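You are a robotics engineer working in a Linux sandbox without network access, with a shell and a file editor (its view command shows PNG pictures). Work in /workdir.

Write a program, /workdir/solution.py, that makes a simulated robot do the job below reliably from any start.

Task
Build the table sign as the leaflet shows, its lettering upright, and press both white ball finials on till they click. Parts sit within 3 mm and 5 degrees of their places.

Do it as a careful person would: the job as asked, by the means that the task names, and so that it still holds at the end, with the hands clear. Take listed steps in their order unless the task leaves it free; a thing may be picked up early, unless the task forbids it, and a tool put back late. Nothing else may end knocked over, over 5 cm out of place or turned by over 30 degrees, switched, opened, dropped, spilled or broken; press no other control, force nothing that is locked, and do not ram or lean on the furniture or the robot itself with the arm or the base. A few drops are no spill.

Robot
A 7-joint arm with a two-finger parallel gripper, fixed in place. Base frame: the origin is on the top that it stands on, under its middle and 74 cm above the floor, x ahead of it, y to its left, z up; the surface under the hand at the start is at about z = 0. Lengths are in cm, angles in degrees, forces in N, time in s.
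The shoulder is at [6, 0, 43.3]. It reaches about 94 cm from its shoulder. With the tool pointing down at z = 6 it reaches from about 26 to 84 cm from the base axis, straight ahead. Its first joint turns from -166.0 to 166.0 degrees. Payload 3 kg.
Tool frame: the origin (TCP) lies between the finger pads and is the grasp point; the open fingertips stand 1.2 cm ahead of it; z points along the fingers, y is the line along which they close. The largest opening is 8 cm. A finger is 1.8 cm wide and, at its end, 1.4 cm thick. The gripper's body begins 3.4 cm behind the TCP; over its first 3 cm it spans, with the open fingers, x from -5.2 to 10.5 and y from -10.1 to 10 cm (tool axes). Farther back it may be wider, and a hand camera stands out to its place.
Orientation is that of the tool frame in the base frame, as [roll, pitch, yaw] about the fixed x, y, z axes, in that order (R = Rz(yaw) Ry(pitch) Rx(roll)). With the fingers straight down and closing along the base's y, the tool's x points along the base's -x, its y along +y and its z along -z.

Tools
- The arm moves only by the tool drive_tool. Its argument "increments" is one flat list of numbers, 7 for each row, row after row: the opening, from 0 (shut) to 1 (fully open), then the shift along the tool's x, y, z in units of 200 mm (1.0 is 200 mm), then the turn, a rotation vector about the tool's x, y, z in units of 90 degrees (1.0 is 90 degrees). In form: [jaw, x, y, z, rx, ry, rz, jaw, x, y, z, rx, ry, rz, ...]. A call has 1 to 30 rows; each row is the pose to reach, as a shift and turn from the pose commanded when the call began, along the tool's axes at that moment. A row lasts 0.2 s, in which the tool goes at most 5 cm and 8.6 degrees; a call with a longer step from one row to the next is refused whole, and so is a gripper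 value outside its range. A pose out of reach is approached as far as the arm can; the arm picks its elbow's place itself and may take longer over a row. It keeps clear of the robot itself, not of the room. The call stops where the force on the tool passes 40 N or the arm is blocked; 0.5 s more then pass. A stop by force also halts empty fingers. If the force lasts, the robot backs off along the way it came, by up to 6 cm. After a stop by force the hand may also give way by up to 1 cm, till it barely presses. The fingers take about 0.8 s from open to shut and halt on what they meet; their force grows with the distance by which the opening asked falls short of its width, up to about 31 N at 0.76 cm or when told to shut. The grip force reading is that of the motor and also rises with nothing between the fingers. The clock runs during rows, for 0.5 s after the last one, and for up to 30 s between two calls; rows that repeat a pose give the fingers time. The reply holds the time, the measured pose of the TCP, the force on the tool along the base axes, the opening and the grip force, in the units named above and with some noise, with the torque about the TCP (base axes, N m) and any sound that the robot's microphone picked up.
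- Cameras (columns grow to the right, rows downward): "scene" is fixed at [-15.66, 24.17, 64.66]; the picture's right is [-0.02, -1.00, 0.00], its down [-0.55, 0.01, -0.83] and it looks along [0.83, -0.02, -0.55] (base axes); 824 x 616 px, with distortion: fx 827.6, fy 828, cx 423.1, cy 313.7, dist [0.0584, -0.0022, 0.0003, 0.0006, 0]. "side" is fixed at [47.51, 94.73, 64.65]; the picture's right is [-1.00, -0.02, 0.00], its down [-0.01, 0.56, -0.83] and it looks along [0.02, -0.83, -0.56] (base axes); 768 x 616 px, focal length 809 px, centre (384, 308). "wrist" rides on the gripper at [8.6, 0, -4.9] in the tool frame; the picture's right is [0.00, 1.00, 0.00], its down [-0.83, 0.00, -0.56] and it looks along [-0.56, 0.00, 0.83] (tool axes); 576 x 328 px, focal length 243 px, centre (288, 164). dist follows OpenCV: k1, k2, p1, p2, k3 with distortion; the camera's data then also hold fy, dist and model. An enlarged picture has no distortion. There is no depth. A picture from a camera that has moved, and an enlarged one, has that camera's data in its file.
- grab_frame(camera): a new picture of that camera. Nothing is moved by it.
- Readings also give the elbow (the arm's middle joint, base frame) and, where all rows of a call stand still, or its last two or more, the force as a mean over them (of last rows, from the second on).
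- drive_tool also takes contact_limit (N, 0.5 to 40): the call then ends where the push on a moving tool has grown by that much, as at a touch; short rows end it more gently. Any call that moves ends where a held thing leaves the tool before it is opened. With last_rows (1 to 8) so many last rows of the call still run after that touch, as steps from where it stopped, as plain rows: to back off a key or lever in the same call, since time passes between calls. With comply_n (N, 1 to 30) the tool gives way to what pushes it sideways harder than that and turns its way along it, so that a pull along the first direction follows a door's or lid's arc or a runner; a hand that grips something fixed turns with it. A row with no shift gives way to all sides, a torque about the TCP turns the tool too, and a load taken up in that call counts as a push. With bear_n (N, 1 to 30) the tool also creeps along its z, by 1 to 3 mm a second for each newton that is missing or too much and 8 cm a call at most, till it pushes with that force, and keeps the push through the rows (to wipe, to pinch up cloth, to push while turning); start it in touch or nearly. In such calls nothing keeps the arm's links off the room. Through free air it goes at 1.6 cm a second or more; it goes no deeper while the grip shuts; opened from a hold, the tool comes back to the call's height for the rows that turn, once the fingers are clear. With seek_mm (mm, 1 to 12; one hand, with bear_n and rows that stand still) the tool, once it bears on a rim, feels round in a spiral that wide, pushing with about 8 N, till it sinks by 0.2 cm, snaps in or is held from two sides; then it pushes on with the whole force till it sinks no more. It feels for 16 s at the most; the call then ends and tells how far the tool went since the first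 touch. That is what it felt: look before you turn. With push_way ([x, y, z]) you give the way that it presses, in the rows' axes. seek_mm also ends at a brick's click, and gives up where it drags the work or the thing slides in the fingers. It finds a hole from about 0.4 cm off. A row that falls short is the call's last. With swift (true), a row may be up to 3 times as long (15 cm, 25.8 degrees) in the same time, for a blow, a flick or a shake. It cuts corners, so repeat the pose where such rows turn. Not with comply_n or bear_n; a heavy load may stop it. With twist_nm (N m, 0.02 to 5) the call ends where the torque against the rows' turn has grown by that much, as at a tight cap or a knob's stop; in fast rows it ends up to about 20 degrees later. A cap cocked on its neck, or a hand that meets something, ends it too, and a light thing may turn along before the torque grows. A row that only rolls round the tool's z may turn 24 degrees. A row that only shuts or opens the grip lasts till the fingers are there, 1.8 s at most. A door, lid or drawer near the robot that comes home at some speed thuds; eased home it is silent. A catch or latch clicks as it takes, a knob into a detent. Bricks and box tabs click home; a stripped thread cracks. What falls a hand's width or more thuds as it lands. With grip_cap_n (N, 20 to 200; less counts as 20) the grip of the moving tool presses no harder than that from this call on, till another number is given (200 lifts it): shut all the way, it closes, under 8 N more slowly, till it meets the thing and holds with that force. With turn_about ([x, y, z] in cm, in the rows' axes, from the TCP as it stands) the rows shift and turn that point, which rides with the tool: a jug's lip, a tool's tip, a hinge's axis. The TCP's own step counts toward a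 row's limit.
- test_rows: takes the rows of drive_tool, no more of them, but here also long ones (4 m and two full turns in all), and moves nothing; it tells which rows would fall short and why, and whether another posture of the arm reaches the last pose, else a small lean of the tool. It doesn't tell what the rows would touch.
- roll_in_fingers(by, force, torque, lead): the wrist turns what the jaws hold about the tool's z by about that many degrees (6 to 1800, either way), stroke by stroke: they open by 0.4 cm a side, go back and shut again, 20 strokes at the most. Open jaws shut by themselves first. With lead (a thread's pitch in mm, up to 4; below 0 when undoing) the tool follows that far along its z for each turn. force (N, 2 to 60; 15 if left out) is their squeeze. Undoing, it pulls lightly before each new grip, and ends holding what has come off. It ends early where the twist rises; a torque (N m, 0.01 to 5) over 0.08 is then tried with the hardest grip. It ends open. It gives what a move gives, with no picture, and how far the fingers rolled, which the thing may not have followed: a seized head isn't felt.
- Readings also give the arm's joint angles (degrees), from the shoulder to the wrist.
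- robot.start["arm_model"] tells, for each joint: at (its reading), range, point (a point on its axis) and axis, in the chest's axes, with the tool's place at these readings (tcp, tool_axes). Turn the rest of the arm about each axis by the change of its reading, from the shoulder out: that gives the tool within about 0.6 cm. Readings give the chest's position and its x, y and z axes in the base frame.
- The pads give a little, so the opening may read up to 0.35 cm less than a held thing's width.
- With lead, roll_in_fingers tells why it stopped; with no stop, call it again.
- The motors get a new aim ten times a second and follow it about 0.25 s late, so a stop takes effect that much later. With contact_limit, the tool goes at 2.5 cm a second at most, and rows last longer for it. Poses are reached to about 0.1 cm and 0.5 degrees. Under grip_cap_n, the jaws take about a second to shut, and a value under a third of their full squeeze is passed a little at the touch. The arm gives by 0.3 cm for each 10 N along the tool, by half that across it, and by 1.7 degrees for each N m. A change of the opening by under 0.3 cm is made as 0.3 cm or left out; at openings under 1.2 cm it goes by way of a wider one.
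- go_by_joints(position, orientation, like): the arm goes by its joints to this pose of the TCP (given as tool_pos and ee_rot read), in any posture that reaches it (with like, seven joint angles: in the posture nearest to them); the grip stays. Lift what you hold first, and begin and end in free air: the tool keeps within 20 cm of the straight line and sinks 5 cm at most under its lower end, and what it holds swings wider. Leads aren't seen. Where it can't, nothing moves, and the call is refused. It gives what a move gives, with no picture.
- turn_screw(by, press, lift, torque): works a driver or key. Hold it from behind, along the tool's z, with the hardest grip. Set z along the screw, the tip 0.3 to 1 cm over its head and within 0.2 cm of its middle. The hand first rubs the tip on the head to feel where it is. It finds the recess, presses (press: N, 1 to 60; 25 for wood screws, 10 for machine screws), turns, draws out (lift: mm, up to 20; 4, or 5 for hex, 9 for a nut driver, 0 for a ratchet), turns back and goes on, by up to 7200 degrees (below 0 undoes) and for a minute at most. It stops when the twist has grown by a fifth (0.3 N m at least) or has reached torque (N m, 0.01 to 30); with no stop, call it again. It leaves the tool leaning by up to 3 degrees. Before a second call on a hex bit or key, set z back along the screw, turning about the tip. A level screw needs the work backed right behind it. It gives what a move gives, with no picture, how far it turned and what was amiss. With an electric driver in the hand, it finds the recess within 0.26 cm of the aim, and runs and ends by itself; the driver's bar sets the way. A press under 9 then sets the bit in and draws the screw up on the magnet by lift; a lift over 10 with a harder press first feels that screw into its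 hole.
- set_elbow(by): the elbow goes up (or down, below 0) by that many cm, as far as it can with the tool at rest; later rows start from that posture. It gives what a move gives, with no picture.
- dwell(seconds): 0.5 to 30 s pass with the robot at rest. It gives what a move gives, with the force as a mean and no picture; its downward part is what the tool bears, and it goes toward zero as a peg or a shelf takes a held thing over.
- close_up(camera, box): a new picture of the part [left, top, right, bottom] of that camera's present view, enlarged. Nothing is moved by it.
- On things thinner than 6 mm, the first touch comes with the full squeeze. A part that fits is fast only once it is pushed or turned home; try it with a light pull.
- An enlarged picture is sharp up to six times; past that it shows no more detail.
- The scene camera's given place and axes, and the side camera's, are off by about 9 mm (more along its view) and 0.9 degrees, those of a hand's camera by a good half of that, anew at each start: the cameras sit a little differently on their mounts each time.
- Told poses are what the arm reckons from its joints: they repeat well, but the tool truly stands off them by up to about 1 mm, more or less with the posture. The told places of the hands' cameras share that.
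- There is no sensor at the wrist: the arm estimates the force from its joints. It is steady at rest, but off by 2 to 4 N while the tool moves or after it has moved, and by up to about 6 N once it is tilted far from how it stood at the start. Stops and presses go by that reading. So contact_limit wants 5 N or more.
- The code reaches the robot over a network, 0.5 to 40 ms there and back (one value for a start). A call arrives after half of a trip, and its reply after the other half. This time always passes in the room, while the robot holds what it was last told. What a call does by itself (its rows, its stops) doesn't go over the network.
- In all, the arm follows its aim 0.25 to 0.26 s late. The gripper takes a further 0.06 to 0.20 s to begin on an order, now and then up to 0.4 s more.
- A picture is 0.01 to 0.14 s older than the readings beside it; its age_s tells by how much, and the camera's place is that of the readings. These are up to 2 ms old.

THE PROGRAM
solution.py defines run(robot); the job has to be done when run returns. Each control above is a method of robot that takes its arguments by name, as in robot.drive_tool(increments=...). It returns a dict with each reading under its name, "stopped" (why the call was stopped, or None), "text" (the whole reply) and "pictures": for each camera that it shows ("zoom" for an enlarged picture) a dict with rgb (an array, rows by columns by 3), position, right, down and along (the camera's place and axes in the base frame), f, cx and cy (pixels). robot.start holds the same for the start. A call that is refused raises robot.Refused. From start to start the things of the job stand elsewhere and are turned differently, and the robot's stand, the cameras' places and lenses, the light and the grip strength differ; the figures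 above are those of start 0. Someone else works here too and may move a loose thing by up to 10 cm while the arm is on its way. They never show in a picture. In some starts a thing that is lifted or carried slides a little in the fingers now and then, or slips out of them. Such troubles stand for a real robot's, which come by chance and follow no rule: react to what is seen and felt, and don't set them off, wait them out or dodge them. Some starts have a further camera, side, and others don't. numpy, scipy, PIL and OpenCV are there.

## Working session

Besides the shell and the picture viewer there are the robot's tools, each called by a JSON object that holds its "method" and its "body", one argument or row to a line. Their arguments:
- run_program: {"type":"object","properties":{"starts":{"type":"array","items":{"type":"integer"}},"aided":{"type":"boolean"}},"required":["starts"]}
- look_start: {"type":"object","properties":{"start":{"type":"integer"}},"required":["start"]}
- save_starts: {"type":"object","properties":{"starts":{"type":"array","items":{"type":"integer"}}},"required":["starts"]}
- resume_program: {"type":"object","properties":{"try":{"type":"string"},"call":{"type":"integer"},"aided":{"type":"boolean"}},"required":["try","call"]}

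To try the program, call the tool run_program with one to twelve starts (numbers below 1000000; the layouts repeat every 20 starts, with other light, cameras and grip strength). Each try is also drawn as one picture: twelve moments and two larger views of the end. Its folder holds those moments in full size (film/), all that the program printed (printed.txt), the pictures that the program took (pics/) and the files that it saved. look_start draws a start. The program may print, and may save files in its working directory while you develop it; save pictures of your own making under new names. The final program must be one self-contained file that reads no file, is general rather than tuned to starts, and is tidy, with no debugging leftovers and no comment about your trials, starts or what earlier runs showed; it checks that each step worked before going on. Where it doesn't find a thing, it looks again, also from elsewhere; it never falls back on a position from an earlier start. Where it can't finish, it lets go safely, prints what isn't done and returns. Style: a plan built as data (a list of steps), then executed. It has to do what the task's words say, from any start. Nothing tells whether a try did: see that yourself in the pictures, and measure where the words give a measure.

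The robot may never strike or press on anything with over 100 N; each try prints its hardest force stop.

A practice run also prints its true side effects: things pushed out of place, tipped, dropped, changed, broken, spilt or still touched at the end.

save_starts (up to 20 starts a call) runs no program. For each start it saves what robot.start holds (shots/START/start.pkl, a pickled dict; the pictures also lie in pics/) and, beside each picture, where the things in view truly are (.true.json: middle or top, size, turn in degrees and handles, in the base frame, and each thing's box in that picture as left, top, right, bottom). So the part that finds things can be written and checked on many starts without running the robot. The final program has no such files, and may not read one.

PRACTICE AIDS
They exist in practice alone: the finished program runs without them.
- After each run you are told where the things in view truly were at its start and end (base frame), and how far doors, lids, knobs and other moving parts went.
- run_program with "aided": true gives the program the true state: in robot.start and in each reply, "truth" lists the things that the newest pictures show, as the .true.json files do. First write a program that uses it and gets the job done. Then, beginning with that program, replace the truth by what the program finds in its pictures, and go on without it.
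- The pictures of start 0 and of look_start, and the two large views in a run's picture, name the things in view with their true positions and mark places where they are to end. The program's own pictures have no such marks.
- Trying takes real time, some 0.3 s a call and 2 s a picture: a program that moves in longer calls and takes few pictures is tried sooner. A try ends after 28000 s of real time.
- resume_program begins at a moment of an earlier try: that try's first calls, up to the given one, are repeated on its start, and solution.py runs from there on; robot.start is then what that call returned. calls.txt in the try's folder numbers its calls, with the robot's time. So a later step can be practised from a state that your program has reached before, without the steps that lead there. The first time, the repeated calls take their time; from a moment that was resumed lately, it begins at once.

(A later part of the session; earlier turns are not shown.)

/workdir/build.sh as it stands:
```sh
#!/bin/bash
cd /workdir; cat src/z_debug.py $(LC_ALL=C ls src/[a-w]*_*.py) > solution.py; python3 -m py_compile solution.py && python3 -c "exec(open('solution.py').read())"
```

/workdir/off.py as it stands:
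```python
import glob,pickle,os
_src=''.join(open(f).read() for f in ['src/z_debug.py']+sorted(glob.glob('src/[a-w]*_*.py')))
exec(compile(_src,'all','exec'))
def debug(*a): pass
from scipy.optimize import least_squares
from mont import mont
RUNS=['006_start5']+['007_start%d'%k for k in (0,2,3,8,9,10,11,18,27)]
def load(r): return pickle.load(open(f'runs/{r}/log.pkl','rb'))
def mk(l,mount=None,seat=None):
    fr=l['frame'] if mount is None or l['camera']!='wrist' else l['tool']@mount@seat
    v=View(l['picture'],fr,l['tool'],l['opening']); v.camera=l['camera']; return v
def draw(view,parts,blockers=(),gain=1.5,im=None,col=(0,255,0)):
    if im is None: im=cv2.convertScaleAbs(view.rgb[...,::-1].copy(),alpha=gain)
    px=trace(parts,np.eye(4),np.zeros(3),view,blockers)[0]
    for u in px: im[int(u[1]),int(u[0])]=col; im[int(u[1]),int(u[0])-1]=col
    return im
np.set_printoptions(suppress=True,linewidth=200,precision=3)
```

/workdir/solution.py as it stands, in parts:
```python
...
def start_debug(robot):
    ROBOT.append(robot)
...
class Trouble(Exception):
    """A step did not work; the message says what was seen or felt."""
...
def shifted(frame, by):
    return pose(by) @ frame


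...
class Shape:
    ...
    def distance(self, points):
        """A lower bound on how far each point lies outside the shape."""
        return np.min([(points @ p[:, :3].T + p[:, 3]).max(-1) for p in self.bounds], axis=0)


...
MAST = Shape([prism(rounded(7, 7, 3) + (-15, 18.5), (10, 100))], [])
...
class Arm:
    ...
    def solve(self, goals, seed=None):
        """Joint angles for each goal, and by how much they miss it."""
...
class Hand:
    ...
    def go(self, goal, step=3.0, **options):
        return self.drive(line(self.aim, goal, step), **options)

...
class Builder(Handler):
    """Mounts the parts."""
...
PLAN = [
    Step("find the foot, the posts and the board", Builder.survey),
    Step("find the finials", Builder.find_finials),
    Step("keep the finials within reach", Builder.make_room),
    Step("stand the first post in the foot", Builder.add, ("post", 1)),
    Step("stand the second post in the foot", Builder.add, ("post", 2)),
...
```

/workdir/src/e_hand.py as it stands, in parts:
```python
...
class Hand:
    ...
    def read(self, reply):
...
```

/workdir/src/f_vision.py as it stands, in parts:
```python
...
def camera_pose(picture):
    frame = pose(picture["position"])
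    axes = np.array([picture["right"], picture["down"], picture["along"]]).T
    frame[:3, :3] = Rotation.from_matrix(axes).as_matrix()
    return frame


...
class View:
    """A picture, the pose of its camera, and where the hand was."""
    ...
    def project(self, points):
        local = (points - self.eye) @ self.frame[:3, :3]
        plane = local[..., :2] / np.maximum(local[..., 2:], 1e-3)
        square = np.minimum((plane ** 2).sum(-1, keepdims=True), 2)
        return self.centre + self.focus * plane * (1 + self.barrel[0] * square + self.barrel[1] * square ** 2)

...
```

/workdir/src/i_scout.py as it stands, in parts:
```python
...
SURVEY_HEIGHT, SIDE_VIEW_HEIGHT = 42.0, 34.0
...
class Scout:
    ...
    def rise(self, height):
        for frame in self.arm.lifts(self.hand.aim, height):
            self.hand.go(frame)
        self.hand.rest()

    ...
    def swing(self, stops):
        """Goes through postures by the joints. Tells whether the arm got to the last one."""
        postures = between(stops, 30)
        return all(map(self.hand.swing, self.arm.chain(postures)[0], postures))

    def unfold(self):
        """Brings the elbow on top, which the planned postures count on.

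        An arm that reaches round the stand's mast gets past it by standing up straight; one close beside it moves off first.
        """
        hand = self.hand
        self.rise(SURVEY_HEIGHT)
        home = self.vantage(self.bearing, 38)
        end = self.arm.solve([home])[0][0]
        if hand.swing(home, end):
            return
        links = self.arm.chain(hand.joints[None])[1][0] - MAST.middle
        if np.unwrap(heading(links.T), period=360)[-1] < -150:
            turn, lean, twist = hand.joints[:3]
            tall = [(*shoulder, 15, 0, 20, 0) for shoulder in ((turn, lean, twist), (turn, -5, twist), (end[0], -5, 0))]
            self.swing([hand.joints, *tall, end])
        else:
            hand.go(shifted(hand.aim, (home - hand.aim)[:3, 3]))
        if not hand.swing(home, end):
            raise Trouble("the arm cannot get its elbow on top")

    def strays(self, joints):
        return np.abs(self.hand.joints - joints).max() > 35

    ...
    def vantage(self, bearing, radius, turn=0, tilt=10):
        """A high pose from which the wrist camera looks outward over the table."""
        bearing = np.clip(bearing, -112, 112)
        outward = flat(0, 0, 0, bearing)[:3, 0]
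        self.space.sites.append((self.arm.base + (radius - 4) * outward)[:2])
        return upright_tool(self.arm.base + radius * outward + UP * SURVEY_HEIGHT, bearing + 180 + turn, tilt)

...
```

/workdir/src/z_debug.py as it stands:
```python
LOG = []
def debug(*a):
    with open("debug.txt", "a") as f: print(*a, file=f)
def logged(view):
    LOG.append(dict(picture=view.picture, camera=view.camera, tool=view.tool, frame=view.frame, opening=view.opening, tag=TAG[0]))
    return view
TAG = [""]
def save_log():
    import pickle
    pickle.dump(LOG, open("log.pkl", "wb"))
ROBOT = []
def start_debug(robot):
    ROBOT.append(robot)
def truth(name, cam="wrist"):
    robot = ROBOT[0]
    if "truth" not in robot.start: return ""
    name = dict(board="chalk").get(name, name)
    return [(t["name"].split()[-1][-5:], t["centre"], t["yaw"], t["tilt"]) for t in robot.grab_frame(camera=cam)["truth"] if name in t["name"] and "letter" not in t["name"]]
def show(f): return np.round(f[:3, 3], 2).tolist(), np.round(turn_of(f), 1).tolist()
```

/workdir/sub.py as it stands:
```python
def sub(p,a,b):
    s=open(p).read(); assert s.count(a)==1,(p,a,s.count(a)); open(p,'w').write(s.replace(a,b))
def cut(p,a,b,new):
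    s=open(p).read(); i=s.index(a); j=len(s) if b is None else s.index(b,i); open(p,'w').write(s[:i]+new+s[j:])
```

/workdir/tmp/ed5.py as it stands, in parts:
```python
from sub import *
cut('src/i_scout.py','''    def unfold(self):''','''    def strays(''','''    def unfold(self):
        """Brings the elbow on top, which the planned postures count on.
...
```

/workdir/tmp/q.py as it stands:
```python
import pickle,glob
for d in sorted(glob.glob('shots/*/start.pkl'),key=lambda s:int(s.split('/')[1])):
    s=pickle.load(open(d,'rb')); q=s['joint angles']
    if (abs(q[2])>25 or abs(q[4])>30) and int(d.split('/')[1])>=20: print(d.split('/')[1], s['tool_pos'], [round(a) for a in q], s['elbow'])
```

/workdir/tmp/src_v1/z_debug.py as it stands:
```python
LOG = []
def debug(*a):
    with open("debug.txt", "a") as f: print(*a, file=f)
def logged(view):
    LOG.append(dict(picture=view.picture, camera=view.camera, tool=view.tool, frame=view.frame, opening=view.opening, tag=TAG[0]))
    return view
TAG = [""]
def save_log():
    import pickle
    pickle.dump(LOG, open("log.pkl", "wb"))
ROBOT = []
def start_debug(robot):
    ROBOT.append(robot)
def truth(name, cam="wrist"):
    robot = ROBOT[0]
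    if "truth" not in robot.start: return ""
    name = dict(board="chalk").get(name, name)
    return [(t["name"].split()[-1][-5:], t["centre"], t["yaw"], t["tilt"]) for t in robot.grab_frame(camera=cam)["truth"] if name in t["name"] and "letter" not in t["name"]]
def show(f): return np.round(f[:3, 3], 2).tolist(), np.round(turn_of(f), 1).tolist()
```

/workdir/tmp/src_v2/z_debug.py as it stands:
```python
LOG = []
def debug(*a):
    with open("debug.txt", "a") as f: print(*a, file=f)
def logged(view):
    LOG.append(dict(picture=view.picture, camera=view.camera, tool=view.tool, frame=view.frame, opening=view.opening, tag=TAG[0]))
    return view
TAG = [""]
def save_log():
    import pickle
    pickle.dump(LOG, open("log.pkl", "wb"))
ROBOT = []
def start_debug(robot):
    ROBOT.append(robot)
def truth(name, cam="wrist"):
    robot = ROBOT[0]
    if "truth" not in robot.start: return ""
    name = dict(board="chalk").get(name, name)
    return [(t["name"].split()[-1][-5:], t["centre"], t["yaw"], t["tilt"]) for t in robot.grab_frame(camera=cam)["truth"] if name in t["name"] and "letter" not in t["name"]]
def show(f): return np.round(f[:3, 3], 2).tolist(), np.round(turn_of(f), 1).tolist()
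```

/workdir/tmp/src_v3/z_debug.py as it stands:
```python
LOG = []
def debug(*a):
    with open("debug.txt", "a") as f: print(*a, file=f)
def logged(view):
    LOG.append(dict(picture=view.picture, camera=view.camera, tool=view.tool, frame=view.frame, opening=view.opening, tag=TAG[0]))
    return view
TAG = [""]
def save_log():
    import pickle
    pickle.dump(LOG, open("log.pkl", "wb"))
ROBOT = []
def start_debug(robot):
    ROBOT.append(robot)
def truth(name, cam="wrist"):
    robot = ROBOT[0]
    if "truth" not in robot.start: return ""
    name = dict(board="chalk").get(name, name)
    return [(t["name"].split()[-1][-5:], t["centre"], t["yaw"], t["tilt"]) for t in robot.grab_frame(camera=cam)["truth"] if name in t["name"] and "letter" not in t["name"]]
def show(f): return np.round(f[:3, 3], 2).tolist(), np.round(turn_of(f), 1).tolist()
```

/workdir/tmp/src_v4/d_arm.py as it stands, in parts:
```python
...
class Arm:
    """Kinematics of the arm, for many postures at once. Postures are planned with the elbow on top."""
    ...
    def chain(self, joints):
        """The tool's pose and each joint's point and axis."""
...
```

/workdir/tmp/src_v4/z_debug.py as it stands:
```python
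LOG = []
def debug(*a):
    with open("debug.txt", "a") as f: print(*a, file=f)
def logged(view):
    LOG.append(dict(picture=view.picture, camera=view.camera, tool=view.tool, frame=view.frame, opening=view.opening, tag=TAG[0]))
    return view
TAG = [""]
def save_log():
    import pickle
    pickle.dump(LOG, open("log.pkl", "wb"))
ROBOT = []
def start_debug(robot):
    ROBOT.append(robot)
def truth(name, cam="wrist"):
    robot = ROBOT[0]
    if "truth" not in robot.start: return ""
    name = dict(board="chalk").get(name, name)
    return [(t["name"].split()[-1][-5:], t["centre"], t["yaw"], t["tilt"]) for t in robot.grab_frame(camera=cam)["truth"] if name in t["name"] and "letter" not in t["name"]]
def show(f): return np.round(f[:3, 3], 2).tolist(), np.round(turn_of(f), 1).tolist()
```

{"method": "save_starts", "body": {
  "starts": [411,431,451,471,412,432,452,413,433,453,416,436,456,418,438,458,419,439,459,403]
}}

```text
shots/411: start.pkl, pics/000_scene.true.json, pics/000_wrist.true.json, pics/000_side.true.json
shots/431: start.pkl, pics/000_scene.true.json, pics/000_wrist.true.json, pics/000_side.true.json
shots/451: start.pkl, pics/000_scene.true.json, pics/000_wrist.true.json, pics/000_side.true.json
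shots/471: start.pkl, pics/000_scene.true.json, pics/000_wrist.true.json, pics/000_side.true.json
shots/412: start.pkl, pics/000_scene.true.json, pics/000_wrist.true.json, pics/000_side.true.json
shots/432: start.pkl, pics/000_scene.true.json, pics/000_wrist.true.json, pics/000_side.true.json
shots/452: start.pkl, pics/000_scene.true.json, pics/000_wrist.true.json, pics/000_side.true.json
shots/413: start.pkl, pics/000_scene.true.json, pics/000_wrist.true.json, pics/000_side.true.json
shots/433: start.pkl, pics/000_scene.true.json, pics/000_wrist.true.json, pics/000_side.true.json
shots/453: start.pkl, pics/000_scene.true.json, pics/000_wrist.true.json, pics/000_side.true.json
shots/416: start.pkl, pics/000_scene.true.json, pics/000_wrist.true.json, pics/000_side.true.json
shots/436: start.pkl, pics/000_scene.true.json, pics/000_wrist.true.json, pics/000_side.true.json
shots/456: start.pkl, pics/000_scene.true.json, pics/000_wrist.true.json, pics/000_side.true.json
shots/418: start.pkl, pics/000_scene.true.json, pics/000_wrist.true.json, pics/000_side.true.json
shots/438: start.pkl, pics/000_scene.true.json, pics/000_wrist.true.json, pics/000_side.true.json
shots/458: start.pkl, pics/000_scene.true.json, pics/000_wrist.true.json, pics/000_side.true.json
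shots/419: start.pkl, pics/000_scene.true.json, pics/000_wrist.true.json, pics/000_side.true.json
shots/439: start.pkl, pics/000_scene.true.json, pics/000_wrist.true.json, pics/000_side.true.json
shots/459: start.pkl, pics/000_scene.true.json, pics/000_wrist.true.json, pics/000_side.true.json
shots/403: start.pkl, pics/000_scene.true.json, pics/000_wrist.true.json, pics/000_side.true.json
```

```bash
cd /workdir; python3 tmp/q.py
```

```text
310 [-0.02, 38.86, 27.6] [55, -14, 47, 156, 18, 35, 86] [-0.3, 1.5, 75.29]
334 [-10.51, 45.32, 35.63] [62, -8, 48, 137, 8, 49, 104] [1.11, 3.8, 75.41]
337 [-9.23, 32.34, 28.39] [49, -48, 74, 158, 58, 58, 74] [-14.5, -11.51, 66.01]
394 [4.24, 42.7, 28.65] [59, -8, 34, 150, 7, 36, 87] [3.41, 4.6, 75.52]
403 [-4.03, 40.89, 32.4] [53, -19, 52, 149, 22, 45, 88] [-2.59, -0.59, 74.8]
405 [1.79, 38.74, 29.07] [63, -16, 35, 157, 15, 37, 85] [0.9, 0.3, 75.6]
412 [-5.31, 40.65, 31.09] [55, -16, 52, 150, 19, 42, 91] [-1.7, 0.41, 75.01]
432 [-9.02, 32.41, 28.84] [49, -49, 73, 158, 58, 58, 74] [-14.62, -11.59, 65.81]
437 [-7.68, 40.33, 30.66] [64, -13, 46, 150, 15, 40, 98] [-0.11, 1.2, 75.39]
445 [-3.82, 41.99, 31.06] [55, -13, 50, 148, 15, 42, 92] [-0.3, 1.91, 75.3]
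453 [-3.27, 37.6, 34.87] [68, -26, 37, 154, 20, 50, 88] [-1.6, -5.5, 74.6]
457 [-23.35, 34.51, 26.03] [40, -40, 94, 142, 55, 51, 92] [-15.1, -6.71, 67.4]
471 [-16.37, 41.77, 32.33] [28, 58, 97, 135, -62, 72, -199] [25.19, 19.62, 61.1]
485 [-18.38, 42.6, 31.5] [33, 55, 94, 132, -61, 70, -199] [23.1, 20.9, 61.7]
```

```bash
cd /workdir; ./build.sh; cat >> solution.py <<'EOF'

del PLAN[1:]
EOF
```

```text
(no output)
```

{"method": "run_program", "body": {
  "starts": [214,337,432,457,471,485,403],
  "aided": true
}}

```text
start 214: the program ran to its end; ended at 73 s after 110 calls; force stops 0; side effects: none; picture: runs/034_start214/film.png
truly, at the start (base frame, cm): terrazzo sign foot middle [13.2, 44.3, 1.6], turned -160.0 degrees; grooved post middle [15.3, 77.5, 8.0], turned 0.0 degrees; grooved post middle [21.7, 77.5, 8.0], turned 0.0 degrees; treats chalkboard middle [27.5, 42.0, 7.2], turned -90.0 degrees; white ball finial middle [10.3, 80.2, 1.1], turned -124.0 degrees; white ball finial middle [1.4, 54.8, 1.1], turned 15.0 degrees; yellow letter block middle [13.5, 19.5, 1.5], turned 0.0 degrees; purple letter block middle [14.0, 13.2, 1.5], turned -90.0 degrees; pink letter block middle [20.3, 19.0, 1.5], turned -90.0 degrees
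truly, at the end (base frame, cm): terrazzo sign foot middle [13.2, 44.3, 1.6], turned -160.0 degrees; grooved post middle [15.3, 77.5, 8.0], turned 0.0 degrees; grooved post middle [21.7, 77.5, 8.0], turned 0.0 degrees; treats chalkboard middle [27.5, 42.0, 7.2], turned -90.0 degrees; white ball finial middle [10.3, 80.2, 1.1], turned -124.0 degrees; white ball finial middle [1.4, 54.8, 1.1], turned 15.0 degrees
Setback while trying to find the foot, the posts and the board: the arm cannot get its elbow on top.
Setback while trying to find the foot, the posts and the board: the arm cannot get its elbow on top.
Setback while trying to find the foot, the posts and the board: the arm cannot get its elbow on top.
Setback while trying to find the foot, the posts and the board: the arm cannot get its elbow on top.
Setback while trying to find the foot, the posts and the board: the arm cannot get its elbow on top.
Setback while trying to find the foot, the posts and the board: the arm cannot get its elbow on top.
Setback while trying to find the foot, the posts and the board: the arm cannot get its elbow on top.
Setback while trying to find the foot, the posts and the board: the arm cannot get its elbow on top.
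Setback while trying to find the foot, the posts and the board: the arm cannot get its elbow on top.
Setback while trying to find the foot, the posts and the board: the arm cannot get its elbow on top.
Not done: find the foot, the posts and the board.

start 337: the program ran to its end; ended at 72 s after 110 calls; force stops 0; side effects: none; picture: runs/034_start337/film.png
truly, at the start (base frame, cm): terrazzo sign foot middle [3.2, 58.8, 1.6], turned 86.0 degrees; grooved post middle [15.3, 72.5, 8.0], turned 0.0 degrees; grooved post middle [21.7, 72.5, 8.0], turned 0.0 degrees; treats chalkboard middle [27.5, 37.0, 7.2], turned -90.0 degrees; white ball finial middle [19.7, 40.2, 1.1], turned 32.0 degrees; white ball finial middle [13.5, 56.0, 1.1], turned 158.0 degrees; yellow letter block middle [13.5, 14.5, 1.5], turned 0.0 degrees; pink letter block middle [20.3, 14.0, 1.5], turned -90.0 degrees
truly, at the end (base frame, cm): terrazzo sign foot middle [3.2, 58.8, 1.6], turned 86.0 degrees; grooved post middle [15.3, 72.5, 8.0], turned 0.0 degrees; grooved post middle [21.7, 72.5, 8.0], turned 0.0 degrees; treats chalkboard middle [27.5, 37.0, 7.2], turned -90.0 degrees; white ball finial middle [19.7, 40.2, 1.1], turned 32.0 degrees; white ball finial middle [13.5, 56.0, 1.1], turned 158.0 degrees
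Setback while trying to find the foot, the posts and the board: the arm cannot get its elbow on top.
Setback while trying to find the foot, the posts and the board: the arm cannot get its elbow on top.
Setback while trying to find the foot, the posts and the board: the arm cannot get its elbow on top.
Setback while trying to find the foot, the posts and the board: the arm cannot get its elbow on top.
Setback while trying to find the foot, the posts and the board: the arm cannot get its elbow on top.
Setback while trying to find the foot, the posts and the board: the arm cannot get its elbow on top.
Setback while trying to find the foot, the posts and the board: the arm cannot get its elbow on top.
Setback while trying to find the foot, the posts and the board: the arm cannot get its elbow on top.
Setback while trying to find the foot, the posts and the board: the arm cannot get its elbow on top.
Setback while trying to find the foot, the posts and the board: the arm cannot get its elbow on top.
Not done: find the foot, the posts and the board.

start 432: the program ran to its end; ended at 71 s after 110 calls; force stops 0; side effects: none; picture: runs/034_start432/film.png
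truly, at the start (base frame, cm): terrazzo sign foot middle [8.1, 58.8, 1.6], turned 175.0 degrees; grooved post middle [15.3, 72.5, 8.0], turned 0.0 degrees; grooved post middle [21.7, 72.5, 8.0], turned 0.0 degrees; treats chalkboard middle [27.5, 37.0, 7.2], turned -90.0 degrees; white ball finial middle [38.3, 27.7, 1.1], turned -143.0 degrees; white ball finial middle [28.4, 64.8, 1.1], turned -31.0 degrees; yellow letter block middle [13.5, 14.5, 1.5], turned 0.0 degrees; pink letter block middle [20.3, 14.0, 1.5], turned -90.0 degrees
truly, at the end (base frame, cm): terrazzo sign foot middle [8.1, 58.8, 1.6], turned 175.0 degrees; grooved post middle [15.3, 72.5, 8.0], turned 0.0 degrees; grooved post middle [21.7, 72.5, 8.0], turned 0.0 degrees; treats chalkboard middle [27.5, 37.0, 7.2], turned -90.0 degrees; white ball finial middle [38.3, 27.7, 1.1], turned -143.0 degrees; white ball finial middle [28.4, 64.8, 1.1], turned -31.0 degrees
Setback while trying to find the foot, the posts and the board: the arm cannot get its elbow on top.
Setback while trying to find the foot, the posts and the board: the arm cannot get its elbow on top.
Setback while trying to find the foot, the posts and the board: the arm cannot get its elbow on top.
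Setback while trying to find the foot, the posts and the board: the arm cannot get its elbow on top.
Setback while trying to find the foot, the posts and the board: the arm cannot get its elbow on top.
Setback while trying to find the foot, the posts and the board: the arm cannot get its elbow on top.
Setback while trying to find the foot, the posts and the board: the arm cannot get its elbow on top.
Setback while trying to find the foot, the posts and the board: the arm cannot get its elbow on top.
Setback while trying to find the foot, the posts and the board: the arm cannot get its elbow on top.
Setback while trying to find the foot, the posts and the board: the arm cannot get its elbow on top.
Not done: find the foot, the posts and the board.

start 457: the program ran to its end; ended at 96 s after 51 calls; force stops 0; side effects: none; picture: runs/034_start457/film.png
truly, at the start (base frame, cm): terrazzo sign foot middle [3.1, 58.8, 1.6], turned 86.0 degrees; grooved post middle [15.3, 72.5, 8.0], turned 0.0 degrees; grooved post middle [21.7, 72.5, 8.0], turned 0.0 degrees; treats chalkboard middle [27.5, 37.0, 7.2], turned -90.0 degrees; white ball finial middle [19.7, 40.2, 1.1], turned 32.0 degrees; white ball finial middle [13.5, 56.0, 1.1], turned 158.0 degrees
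truly, at the end (base frame, cm): terrazzo sign foot middle [3.1, 58.8, 1.6], turned 86.0 degrees; grooved post middle [15.3, 72.5, 8.0], turned 0.0 degrees; grooved post middle [21.7, 72.5, 8.0], turned 0.0 degrees; treats chalkboard middle [27.5, 37.0, 7.2], turned -90.0 degrees; white ball finial middle [19.7, 40.2, 1.1], turned 32.0 degrees; white ball finial middle [13.5, 56.0, 1.1], turned 158.0 degrees
The sign is built.

start 471: the program ran to its end; ended at 76 s after 36 calls; force stops 0; side effects: none; picture: runs/034_start471/film.png
truly, at the start (base frame, cm): terrazzo sign foot middle [2.3, 70.7, 1.6], turned 115.0 degrees; grooved post middle [15.3, 72.5, 8.0], turned 0.0 degrees; grooved post middle [21.7, 72.5, 8.0], turned 0.0 degrees; treats chalkboard middle [27.5, 37.0, 7.2], turned -90.0 degrees; white ball finial middle [36.7, 38.2, 1.1], turned -58.0 degrees; white ball finial middle [6.1, 44.2, 1.1], turned -39.0 degrees
truly, at the end (base frame, cm): terrazzo sign foot middle [2.3, 70.7, 1.6], turned 115.0 degrees; grooved post middle [15.3, 72.5, 8.0], turned 0.0 degrees; grooved post middle [21.7, 72.5, 8.0], turned 0.0 degrees; treats chalkboard middle [27.5, 37.0, 7.2], turned -90.0 degrees; white ball finial middle [36.7, 38.2, 1.1], turned -58.0 degrees; white ball finial middle [6.1, 44.2, 1.1], turned -39.0 degrees
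The sign is built.

start 485: the program ran to its end; ended at 75 s after 36 calls; force stops 0; side effects: none; picture: runs/034_start485/film.png
truly, at the start (base frame, cm): terrazzo sign foot middle [15.5, 56.9, 1.6], turned -144.0 degrees; grooved post middle [20.3, 77.5, 8.0], turned 0.0 degrees; grooved post middle [26.7, 77.5, 8.0], turned 0.0 degrees; treats chalkboard middle [32.5, 42.0, 7.2], turned -90.0 degrees; white ball finial middle [19.1, 69.6, 1.1], turned 70.0 degrees; white ball finial middle [24.7, 30.8, 1.1], turned -38.0 degrees
truly, at the end (base frame, cm): terrazzo sign foot middle [15.5, 56.9, 1.6], turned -144.0 degrees; grooved post middle [20.3, 77.5, 8.0], turned 0.0 degrees; grooved post middle [26.7, 77.5, 8.0], turned 0.0 degrees; treats chalkboard middle [32.5, 42.0, 7.2], turned -90.0 degrees; white ball finial middle [19.1, 69.6, 1.1], turned 70.0 degrees; white ball finial middle [24.7, 30.8, 1.1], turned -38.0 degrees
The sign is built.

start 403: the program ran to its end; ended at 75 s after 36 calls; force stops 0; side effects: none; picture: runs/034_start403/film.png
truly, at the start (base frame, cm): terrazzo sign foot middle [30.7, 64.5, 1.6], turned 93.0 degrees; grooved post middle [15.3, 67.5, 8.0], turned 0.0 degrees; grooved post middle [21.7, 67.5, 8.0], turned 0.0 degrees; treats chalkboard middle [27.5, 32.0, 7.2], turned -90.0 degrees; white ball finial middle [14.3, 40.9, 1.1], turned -5.0 degrees; white ball finial middle [22.1, 47.6, 1.1], turned -110.0 degrees
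truly, at the end (base frame, cm): terrazzo sign foot middle [30.7, 64.5, 1.6], turned 93.0 degrees; grooved post middle [15.3, 67.5, 8.0], turned 0.0 degrees; grooved post middle [21.7, 67.5, 8.0], turned 0.0 degrees; treats chalkboard middle [27.5, 32.0, 7.2], turned -90.0 degrees; white ball finial middle [14.3, 40.9, 1.1], turned -5.0 degrees; white ball finial middle [22.1, 47.6, 1.1], turned -110.0 degrees
The sign is built.
```

```bash
cd /workdir; for d in runs/031_*; do echo "## $d"; awk '/mount q/{exit} 1' $d/debug.txt | grep -v "^spot" | cut -c1-150 | tail -n +5 | head -14; done
```

```text
## runs/031_*awk: fatal: cannot open file `runs/031_*/debug.txt' for reading: No such file or directory
```

```bash
cd /workdir; head -24 runs/034_start214/debug.txt | grep -v ^spot | cut -c1-330; echo; awk '/mount q/{exit} 1' runs/034_start457/debug.txt | cut -c1-200 | head -30
```

```text
   t 0.0 p [-8.29, 32.55, 30.5] F [0.0, 0.0, 0.0] w 8.01 q [50, -51, 69, 158, 56, 61, 74] 
   t 3.1 p [-8.33, 32.48, 34.58] F [-1.3, -1.3, -0.6] w 8.01 q [51, -56, 63, 156, 52, 69, 74] 
   t 4.0 p [-8.29, 32.46, 38.54] F [-0.2, -0.1, -0.5] w 8.01 q [52, -58, 57, 153, 47, 75, 75] 
   t 4.9 p [-8.34, 32.51, 42.02] F [0.2, 0.2, 1.1] w 8.01 q [52, -59, 53, 150, 44, 79, 76] 
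   t 6.0 p [-8.34, 32.51, 42.0] F [0.2, 0.2, 1.2] w 8.01 q [52, -58, 53, 150, 44, 79, 76] 
REFUSED [14. 37. 42.] [ 78. -23.   0. 142.   0.  70.   0.] it found no way there; nothing moved
   t 8.0 p [-2.79, 33.71, 41.99] F [-1.0, -1.4, 0.9] w 8.01 q [24, -85, 58, 148, 60, 102, 52] ["out of reach, approached as far as the arm can: row 3 (row 3: the arm would meet the robot's body; short by 2.8 cm and 0.0 degrees)"]
REFUSED [14. 37. 42.] [ 78. -23.   0. 142.   0.  70.   0.] it found no way there; nothing moved
TROUBLE the arm cannot get its elbow on top [('foot', [13.2, 44.3, 1.6], -160.0, 0), ('post', [15.3, 77.5, 8.0], 0.0, 0), ('post', [21.7, 77.5, 8.0], 0.0, 0), ('board', [27.5, 42.0, 7.2], -90.0, 0), ('inial', [10.3, 80.2, 1.1], -124.0, 0), ('inial', [1.4, 54.8, 1.1], 15.0, 0)] [('foot', [13.2, 44.3, 1.6], -160.0, 0), ('post', [1
   t 8.8 p [-2.79, 33.7, 41.99] F [-0.9, -1.3, 0.9] w 8.01 q [24, -85, 58, 148, 60, 102, 52] ["out of reach, approached as far as the arm can: row 1 (row 1: the arm would meet the robot's body; short by 1.1 cm and 0.0 degrees)"]
   t 9.5 p [-2.79, 33.7, 41.99] F [-1.0, -1.4, 0.9] w 8.01 q [24, -85, 58, 148, 60, 102, 52] ["out of reach, approached as far as the arm can: row 1 (row 1: the arm would meet the robot's body; short by 1.1 cm and 0.0 degrees)"]
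   t 10.2 p [-2.79, 33.7, 41.99] F [-0.9, -1.4, 0.8] w 8.01 q [24, -85, 58, 148, 60, 102, 52] ["out of reach, approached as far as the arm can: row 1 (row 1: the arm would meet the robot's body; short by 1.5 cm and 0.0 degrees)"]
   t 11.3 p [-2.79, 33.7, 41.99] F [-0.9, -1.4, 0.8] w 8.01 q [24, -85, 58, 148, 60, 102, 52] 
   t 14.4 p [-2.79, 33.7, 41.99] F [-0.9, -1.4, 0.8] w 8.01 q [24, -85, 58, 148, 60, 102, 52] 
REFUSED [14. 37. 42.] [ 78. -23.   0. 142.   0.  70.   0.] it found no way there; nothing moved
   t 15.2 p [-2.79, 33.7, 41.99] F [-1.0, -1.4, 0.8] w 8.01 q [24, -85, 58, 148, 60, 102, 52] ["out of reach, approached as far as the arm can: row 1 (row 1: the arm would meet the robot's body; short by 2.8 cm and 0.0 degrees)"]
REFUSED [14. 37. 42.] [ 78. -23.   0. 142.   0.  70.   0.] it found no way there; nothing moved
TROUBLE the arm cannot get its elbow on top [('foot', [13.2, 44.3, 1.6], -160.0, 0), ('post', [15.3, 77.5, 8.0], 0.0, 0), ('post', [21.7, 77.5, 8.0], 0.0, 0), ('board', [27.5, 42.0, 7.2], -90.0, 0), ('inial', [10.3, 80.2, 1.1], -124.0, 0), ('inial', [1.4, 54.8, 1.1], 15.0, 0)] [('foot', [13.2, 44.3, 1.6], -160.0, 0), ('post', [1
   t 16.0 p [-2.79, 33.7, 41.99] F [-0.9, -1.3, 0.9] w 8.01 q [24, -85, 58, 148, 60, 102, 52] ["out of reach, approached as far as the arm can: row 1 (row 1: the arm would meet the robot's body; short by 1.1 cm and 0.0 degrees)"]
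   t 16.7 p [-2.79, 33.7, 41.99] F [-0.9, -1.4, 0.9] w 8.01 q [24, -85, 58, 148, 60, 102, 52] ["out of reach, approached as far as the arm can: row 1 (row 1: the arm would meet the robot's body; short by 1.1 cm and 0.0 degrees)"]
   t 17.5 p [-2.79, 33.7, 41.99] F [-0.9, -1.4, 0.9] w 8.01 q [24, -85, 58, 148, 60, 102, 52] ["out of reach, approached as far as the arm can: row 1 (row 1: the arm would meet the robot's body; short by 3.0 cm and 0.0 degrees)"]
   t 18.5 p [-2.79, 33.7, 41.99] F [-1.0, -1.5, 0.8] w 8.01 q [24, -85, 58, 148, 60, 102, 52] 

   t 0.0 p [-23.35, 34.51, 26.03] F [0.0, 0.0, 0.0] w 8.0 q [40, -40, 94, 142, 55, 51, 92] 
spot foot ([4.0, 57.6, 0.0], [0.0, 0.0, 88.0]) 0.8
   t 3.2 p [-23.33, 34.54, 31.62] F [0.5, -0.3, 0.1] w 8.0 q [48, -40, 82, 141, 49, 58, 95] 
   t 4.2 p [-23.36, 34.55, 37.21] F [0.5, -1.6, 1.5] w 8.0 q [52, -42, 72, 138, 45, 66, 97] 
   t 5.2 p [-23.35, 34.5, 41.98] F [0.6, 0.2, 1.0] w 8.0 q [55, -44, 66, 134, 42, 72, 98] 
   t 6.2 p [-23.32, 34.53, 42.03] F [0.7, 0.0, 1.4] w 8.0 q [55, -44, 66, 134, 42, 72, 98] 
REFUSED [ 5. 38. 42.] [ 92. -23.   0. 142.   0.  70.   0.] it found no way there; nothing moved
   t 7.8 p [-40.38, 37.56, 67.07] F [-0.4, 0.3, -0.5] w 8.0 q [56, -42, 66, 104, 28, 59, 75] 
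   t 9.5 p [-52.45, 22.55, 93.99] F [-1.4, 0.2, -3.1] w 8.0 q [55, -44, 66, 75, 21, 46, 49] 
   t 11.2 p [-52.83, -7.21, 112.62] F [-3.9, 1.1, -3.4] w 8.0 q [54, -44, 66, 44, 12, 34, 24] 
   t 13.5 p [-39.51, -40.72, 114.77] F [-3.4, -2.2, -5.0] w 8.0 q [54, -44, 62, 15, 5, 20, -1] 
   t 14.8 p [-23.92, -18.6, 130.5] F [-3.6, -1.9, -4.6] w 8.0 q [54, -25, 61, 15, 8, 20, -2] 
   t 16.8 p [-6.3, 6.04, 136.32] F [-4.8, -0.8, -6.0] w 8.0 q [52, -7, 60, 16, 11, 20, -3] 
   t 18.8 p [-2.46, 6.41, 136.73] F [-4.2, -1.2, -4.9] w 8.0 q [61, -6, 45, 15, 7, 20, -1] 
   t 20.1 p [1.53, 6.5, 137.02] F [-4.9, -2.8, -3.6] w 8.0 q [64, -6, 27, 16, 14, 20, -3] 
   t 21.5 p [5.78, 6.78, 137.12] F [-3.1, -0.8, -4.4] w 8.0 q [83, -5, 4, 16, 6, 20, -2] 
   t 23.1 p [4.92, 30.96, 130.2] F [-2.5, -1.0, -1.9] w 8.0 q [87, -9, 4, 41, 2, 30, -1] 
   t 24.6 p [4.24, 48.81, 112.65] F [-2.0, -1.0, -2.0] w 8.0 q [89, -12, 2, 66, 1, 40, 0] 
   t 26.0 p [4.02, 56.46, 88.41] F [-1.7, -0.1, -0.5] w 8.0 q [90, -16, 1, 92, 1, 50, 0] 
   t 27.4 p [4.16, 52.45, 63.08] F [0.4, 0.1, 1.0] w 8.0 q [87, -19, 4, 117, 2, 60, -1] 
   t 28.9 p [4.67, 37.95, 41.97] F [-0.4, -0.1, 0.4] w 8.0 q [92, -23, 0, 142, 0, 70, 0] 
   t 29.6 p [4.66, 38.01, 42.0] F [-0.4, -0.1, 0.4] w 8.0 q [92, -22, 0, 142, 0, 71, 0] 
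route level 0 lack -0.3 gap 2.0 [[92.0, -23.0, 0.0, 142.0, 0.0, 70.0, 0.0]]
   t 30.8 p [4.71, 37.92, 42.0] F [-0.1, 0.4, 0.1] w 8.0 q [92, -23, 0, 142, 0, 71, 0] 
   t 31.8 p [4.7, 37.92, 42.0] F [-0.2, 0.4, 0.1] w 8.0 q [92, -23, 0, 142, 0, 71, 0] 
   t 32.9 p [4.67, 38.01, 42.0] F [0.2, -0.3, -0.4] w 8.0 q [92, -23, 0, 142, 0, 70, 0] 
   t 34.0 p [4.67, 38.0, 42.0] F [0.1, -0.3, -0.2] w 8.0 q [92, -23, 0, 142, 0, 70, 0] 
   t 34.7 p [4.68, 38.0, 41.99] F [0.2, -0.3, -0.1] w 8.0 q [92, -22, 0, 142, 0, 71, 0] 
   t 35.7 p [4.68, 38.01, 42.0] F [0.1, -0.3, -0.2] w 8.0 q [92, -22, 0, 142, 0, 71, 0] 
   t 37.0 p [4.68, 38.01, 42.0] F [0.2, -0.3, -0.2] w 8.0 q [92, -22, 0, 142, 0, 71, 0] 
```

```bash
cd /workdir; python3 - <<'EOF'
exec(open('off.py').read())
for k in (0,14,15,337,432,457,471,485,403,334):
    s=pickle.load(open(f'shots/{k}/start.pkl','rb')); a=Arm(s)
    print(k,s['pictures']['scene']['position'],np.round(s['pictures']['scene']['along'],2),a.chain(np.array([s['joint angles']]))[1][0][[1,3,4,5,6]].round().tolist())
EOF
ls runs/034_start214/film | head -20
```

```text
0 [-15.66  24.17  64.66] [ 0.83 -0.02 -0.55] [[6.0, 0.0, 43.0], [11.0, -3.0, 75.0], [45.0, -6.0, 55.0], [45.0, -6.0, 55.0], [53.0, -6.0, 44.0]]
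14 [-42.21 113.97  62.04] [ 0.58 -0.63 -0.51] [[6.0, -0.0, 43.0], [-20.0, 3.0, 63.0], [-25.0, 42.0, 56.0], [-25.0, 42.0, 56.0], [-24.0, 50.0, 46.0]]
15 [-5.41 93.1  84.19] [ 0.27 -0.54 -0.8 ] [[6.0, -0.0, 43.0], [23.0, 21.0, 62.0], [-10.0, 39.0, 50.0], [-10.0, 39.0, 50.0], [-19.0, 41.0, 39.0]]
337 [-11.6  126.43  61.84] [ 0.22 -0.81 -0.55] [[6.0, -0.0, 43.0], [-14.0, -12.0, 66.0], [-12.0, 24.0, 49.0], [-12.0, 24.0, 49.0], [-9.0, 32.0, 38.0]]
432 [-25.07  94.09  81.64] [ 0.52 -0.46 -0.72] [[6.0, -0.0, 43.0], [-15.0, -12.0, 66.0], [-11.0, 24.0, 50.0], [-11.0, 24.0, 50.0], [-9.0, 32.0, 39.0]]
457 [ -9.08 105.93  85.43] [ 0.19 -0.58 -0.8 ] [[6.0, 0.0, 43.0], [-15.0, -7.0, 67.0], [-23.0, 26.0, 47.0], [-23.0, 26.0, 47.0], [-23.0, 35.0, 36.0]]
471 [-60.82 130.69  88.11] [ 0.59 -0.57 -0.57] [[6.0, -0.0, 43.0], [25.0, 20.0, 61.0], [-8.0, 39.0, 53.0], [-8.0, 39.0, 53.0], [-16.0, 42.0, 42.0]]
485 [-36.85 121.81 107.66] [ 0.46 -0.49 -0.74] [[6.0, -0.0, 43.0], [23.0, 21.0, 62.0], [-10.0, 40.0, 52.0], [-10.0, 40.0, 52.0], [-18.0, 43.0, 42.0]]
403 [-10.5   99.01  85.49] [ 0.35 -0.51 -0.79] [[6.0, -0.0, 43.0], [-3.0, -1.0, 75.0], [-4.0, 32.0, 53.0], [-4.0, 32.0, 53.0], [-4.0, 41.0, 42.0]]
334 [-27.88 110.51  69.11] [ 0.5  -0.59 -0.63] [[6.0, -0.0, 43.0], [1.0, 4.0, 75.0], [-8.0, 37.0, 56.0], [-8.0, 37.0, 56.0], [-11.0, 45.0, 46.0]]
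00_0s.png
01_6s.png
02_11s.png
03_18s.png
04_26s.png
05_33s.png
06_40s.png
07_47s.png
08_54s.png
09_61s.png
10_68s.png
11_73s.png
```

```bash
cd /workdir; python3 - <<'EOF'
import cv2,glob,numpy as np
f=sorted(glob.glob('runs/034_start214/film/*'))
a=cv2.imread(f[0]); b=cv2.imread(f[3]); c=cv2.imread('shots/337/pics/000_side.png'); d=cv2.imread('shots/457/pics/000_side.png')
H=480
ims=[cv2.resize(i,(int(i.shape[1]*H/i.shape[0]),H)) for i in (a,b,c,d) if i is not None]
W=min(i.shape[1] for i in ims)
ims=[cv2.resize(i,(W,H)) for i in ims]
while len(ims)<4: ims.append(ims[0]*0)
cv2.imwrite('tmp/m.png',np.vstack([np.hstack(ims[:2]),np.hstack(ims[2:])]))
EOF
```

```text
(no output)
```

View /workdir/tmp/m.png

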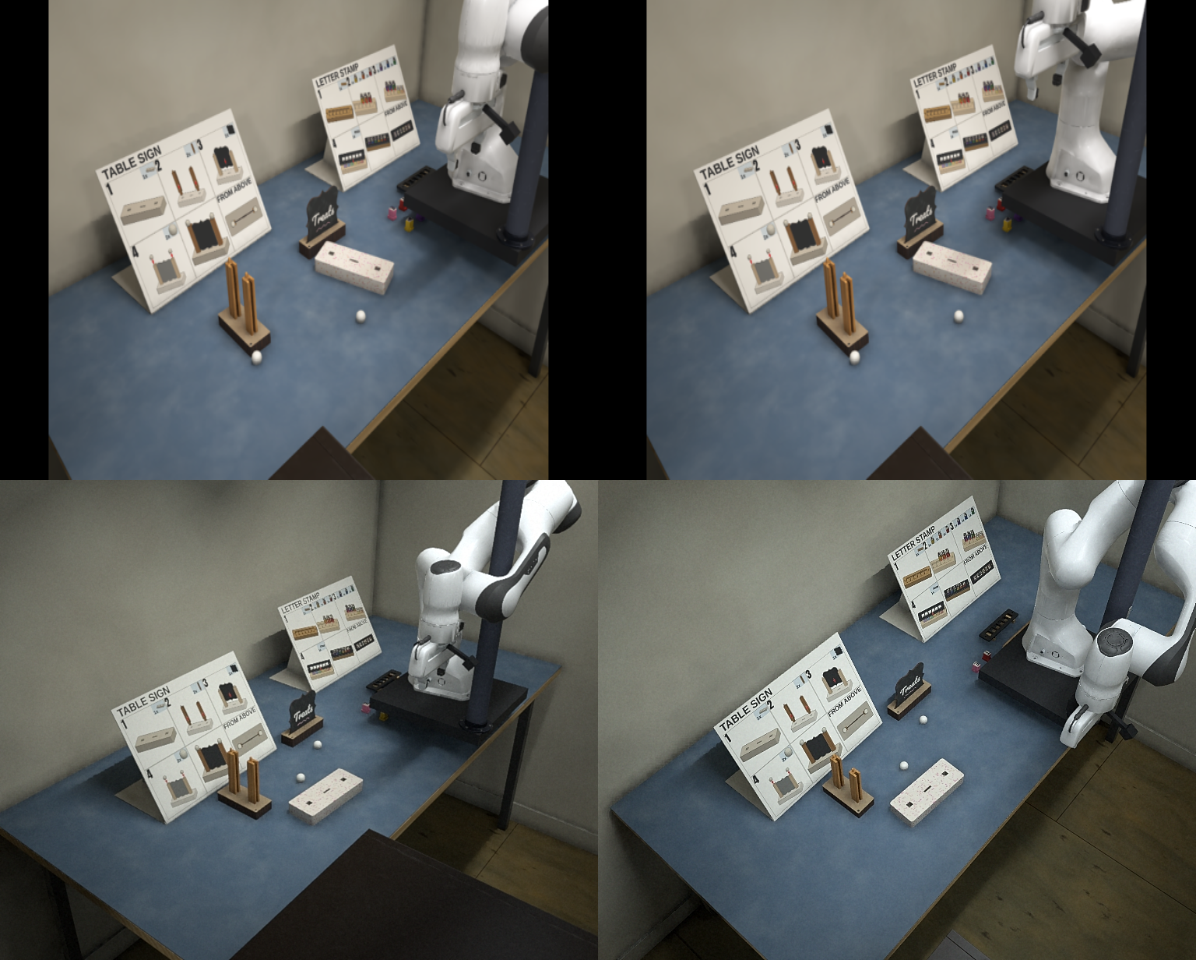

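```bash
cd /workdir; cat > tmp/mast.py <<'EOF'
exec(open('off.py').read())
ims=[]
for k,c in ((337,'side'),(337,'scene'),(457,'side'),(457,'scene'),(432,'side'),(432,'scene')):
    s=pickle.load(open(f'shots/{k}/start.pkl','rb')); p=s['pictures'][c]
    v=View(p,camera_pose(p),np.eye(4),8); im=cv2.convertScaleAbs(p['rgb'][...,::-1].copy(),alpha=1.5)
    for xy,col in (((-15,18.5),(0,255,0)),((-8,14),(0,0,255))):
        px=v.project(np.array([(*xy,z) for z in np.arange(10,100,5.)]))
        cv2.polylines(im,[px.round().astype(np.int32)],False,col,1)
    a=Arm(s); pts=a.chain(np.array([s['joint angles']]))[1][0]
    cv2.polylines(im,[v.project(pts).round().astype(np.int32)],False,(255,0,255),1)
    cx,cy=v.project(np.array([-5,15,40.])); x0=int(np.clip(cx-200,0,im.shape[1]-400)); y0=int(np.clip(cy-200,0,im.shape[0]-400))
    ims.append(im[y0:y0+400,x0:x0+400])
cv2.imwrite('tmp/m.png',np.vstack([np.hstack(ims[0::2]),np.hstack(ims[1::2])]))
EOF
python3 tmp/mast.py
```

```text
(no output)
```

View /workdir/tmp/m.png

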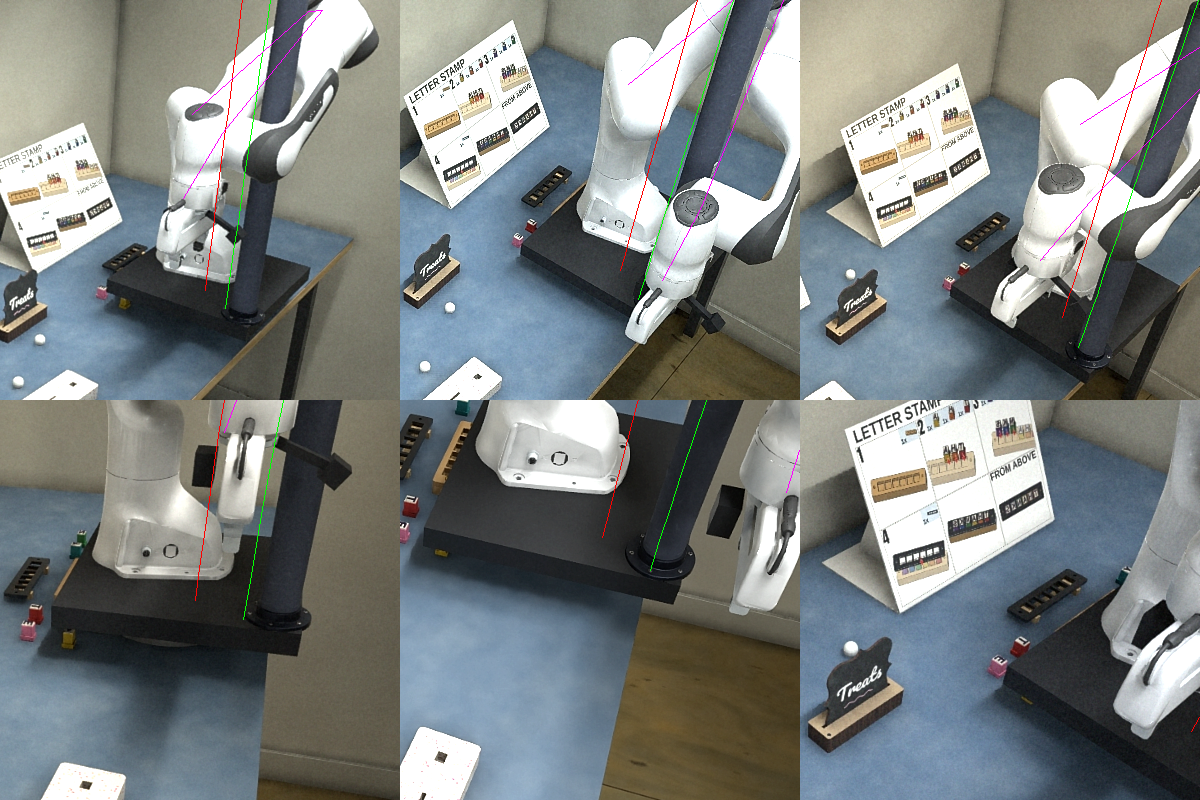

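```bash
cd /workdir; cat > tmp/ed6.py <<'EOF'
from sub import *
cut('src/i_scout.py','''    def unfold(self):''','''    def strays(''','''    def unfold(self):
        """Brings the elbow on top, which the planned postures count on.

        An arm that is hooked round the stand's mast backs off it, and gets past it by standing up straight.
        """
        hand = self.hand
        self.rise(SURVEY_HEIGHT)
        home = self.vantage(self.bearing, 38)
        end = self.arm.solve([home])[0][0]
        if hand.swing(home, end):
            return
        if MAST.distance(hand.aim[:3, 3]) < 20:
            hand.go(shifted(hand.aim, (MAST.middle + (-10, 20, 0) - hand.aim[:3, 3]) * (1, 1, 0)))
        turn, lean, twist = hand.joints[:3]
        tall = [(*shoulder, 15, 0, 20, 0) for shoulder in ((turn, lean, twist), (turn, -5, twist), (end[0], -5, 0))]
        if not self.swing([hand.joints, *tall, end]):
            raise Trouble("the arm cannot get its elbow on top")

''')
EOF
PYTHONPATH=. python3 tmp/ed6.py; ./build.sh; cat >> solution.py <<'EOF'

def run(robot):
    start_debug(robot)
    b = Builder(robot)
    b.bearing = 78
    try: b.unfold(); print("ok", b.hand.joints)
    except Trouble as t: print(t)
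EOF
```

```text
(no output)
```

{"method": "run_program", "body": {
  "starts": [214,432,457],
  "aided": true
}}

```text
start 214: the program ran to its end; ended at 29 s after 20 calls; force stops 0; side effects: none; picture: runs/035_start214/film.png
truly, at the start (base frame, cm): terrazzo sign foot middle [13.2, 44.3, 1.6], turned -160.0 degrees; grooved post middle [15.3, 77.5, 8.0], turned 0.0 degrees; grooved post middle [21.7, 77.5, 8.0], turned 0.0 degrees; treats chalkboard middle [27.5, 42.0, 7.2], turned -90.0 degrees; white ball finial middle [10.3, 80.2, 1.1], turned -124.0 degrees; white ball finial middle [1.4, 54.8, 1.1], turned 15.0 degrees; yellow letter block middle [13.5, 19.5, 1.5], turned 0.0 degrees; purple letter block middle [14.0, 13.2, 1.5], turned -90.0 degrees; pink letter block middle [20.3, 19.0, 1.5], turned -90.0 degrees
truly, at the end (base frame, cm): terrazzo sign foot middle [13.2, 44.3, 1.6], turned -160.0 degrees; grooved post middle [15.3, 77.5, 8.0], turned 0.0 degrees; grooved post middle [21.7, 77.5, 8.0], turned 0.0 degrees; treats chalkboard middle [27.5, 42.0, 7.2], turned -90.0 degrees; white ball finial middle [10.3, 80.2, 1.1], turned -124.0 degrees; white ball finial middle [1.4, 54.8, 1.1], turned 15.0 degrees; yellow letter block middle [13.5, 19.5, 1.5], turned 0.0 degrees; pink letter block middle [20.3, 19.0, 1.5], turned -90.0 degrees
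ok [ 77.2 -22.7   0.7 142.3   0.3  70.3  -0.4]

start 432: the program ran to its end; ended at 27 s after 20 calls; force stops 0; side effects: none; picture: runs/035_start432/film.png
truly, at the start (base frame, cm): terrazzo sign foot middle [8.1, 58.8, 1.6], turned 175.0 degrees; grooved post middle [15.3, 72.5, 8.0], turned 0.0 degrees; grooved post middle [21.7, 72.5, 8.0], turned 0.0 degrees; treats chalkboard middle [27.5, 37.0, 7.2], turned -90.0 degrees; white ball finial middle [38.3, 27.7, 1.1], turned -143.0 degrees; white ball finial middle [28.4, 64.8, 1.1], turned -31.0 degrees; yellow letter block middle [13.5, 14.5, 1.5], turned 0.0 degrees; pink letter block middle [20.3, 14.0, 1.5], turned -90.0 degrees
truly, at the end (base frame, cm): terrazzo sign foot middle [8.1, 58.8, 1.6], turned 175.0 degrees; grooved post middle [15.3, 72.5, 8.0], turned 0.0 degrees; grooved post middle [21.7, 72.5, 8.0], turned 0.0 degrees; treats chalkboard middle [27.5, 37.0, 7.2], turned -90.0 degrees; white ball finial middle [38.3, 27.7, 1.1], turned -143.0 degrees; white ball finial middle [28.4, 64.8, 1.1], turned -31.0 degrees
ok [ 77.6 -22.8   0.4 142.4   0.3  70.2  -0.2]

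start 457: the program ran to its end; ended at 26 s after 20 calls; force stops 0; side effects: none; picture: runs/035_start457/film.png
truly, at the start (base frame, cm): terrazzo sign foot middle [3.1, 58.8, 1.6], turned 86.0 degrees; grooved post middle [15.3, 72.5, 8.0], turned 0.0 degrees; grooved post middle [21.7, 72.5, 8.0], turned 0.0 degrees; treats chalkboard middle [27.5, 37.0, 7.2], turned -90.0 degrees; white ball finial middle [19.7, 40.2, 1.1], turned 32.0 degrees; white ball finial middle [13.5, 56.0, 1.1], turned 158.0 degrees
truly, at the end (base frame, cm): terrazzo sign foot middle [3.1, 58.8, 1.6], turned 86.0 degrees; grooved post middle [15.3, 72.5, 8.0], turned 0.0 degrees; grooved post middle [21.7, 72.5, 8.0], turned 0.0 degrees; treats chalkboard middle [27.5, 37.0, 7.2], turned -90.0 degrees; white ball finial middle [19.7, 40.2, 1.1], turned 32.0 degrees; white ball finial middle [13.5, 56.0, 1.1], turned 158.0 degrees
ok [ 77.2 -22.8   0.6 142.3   0.4  70.3  -0.5]
```

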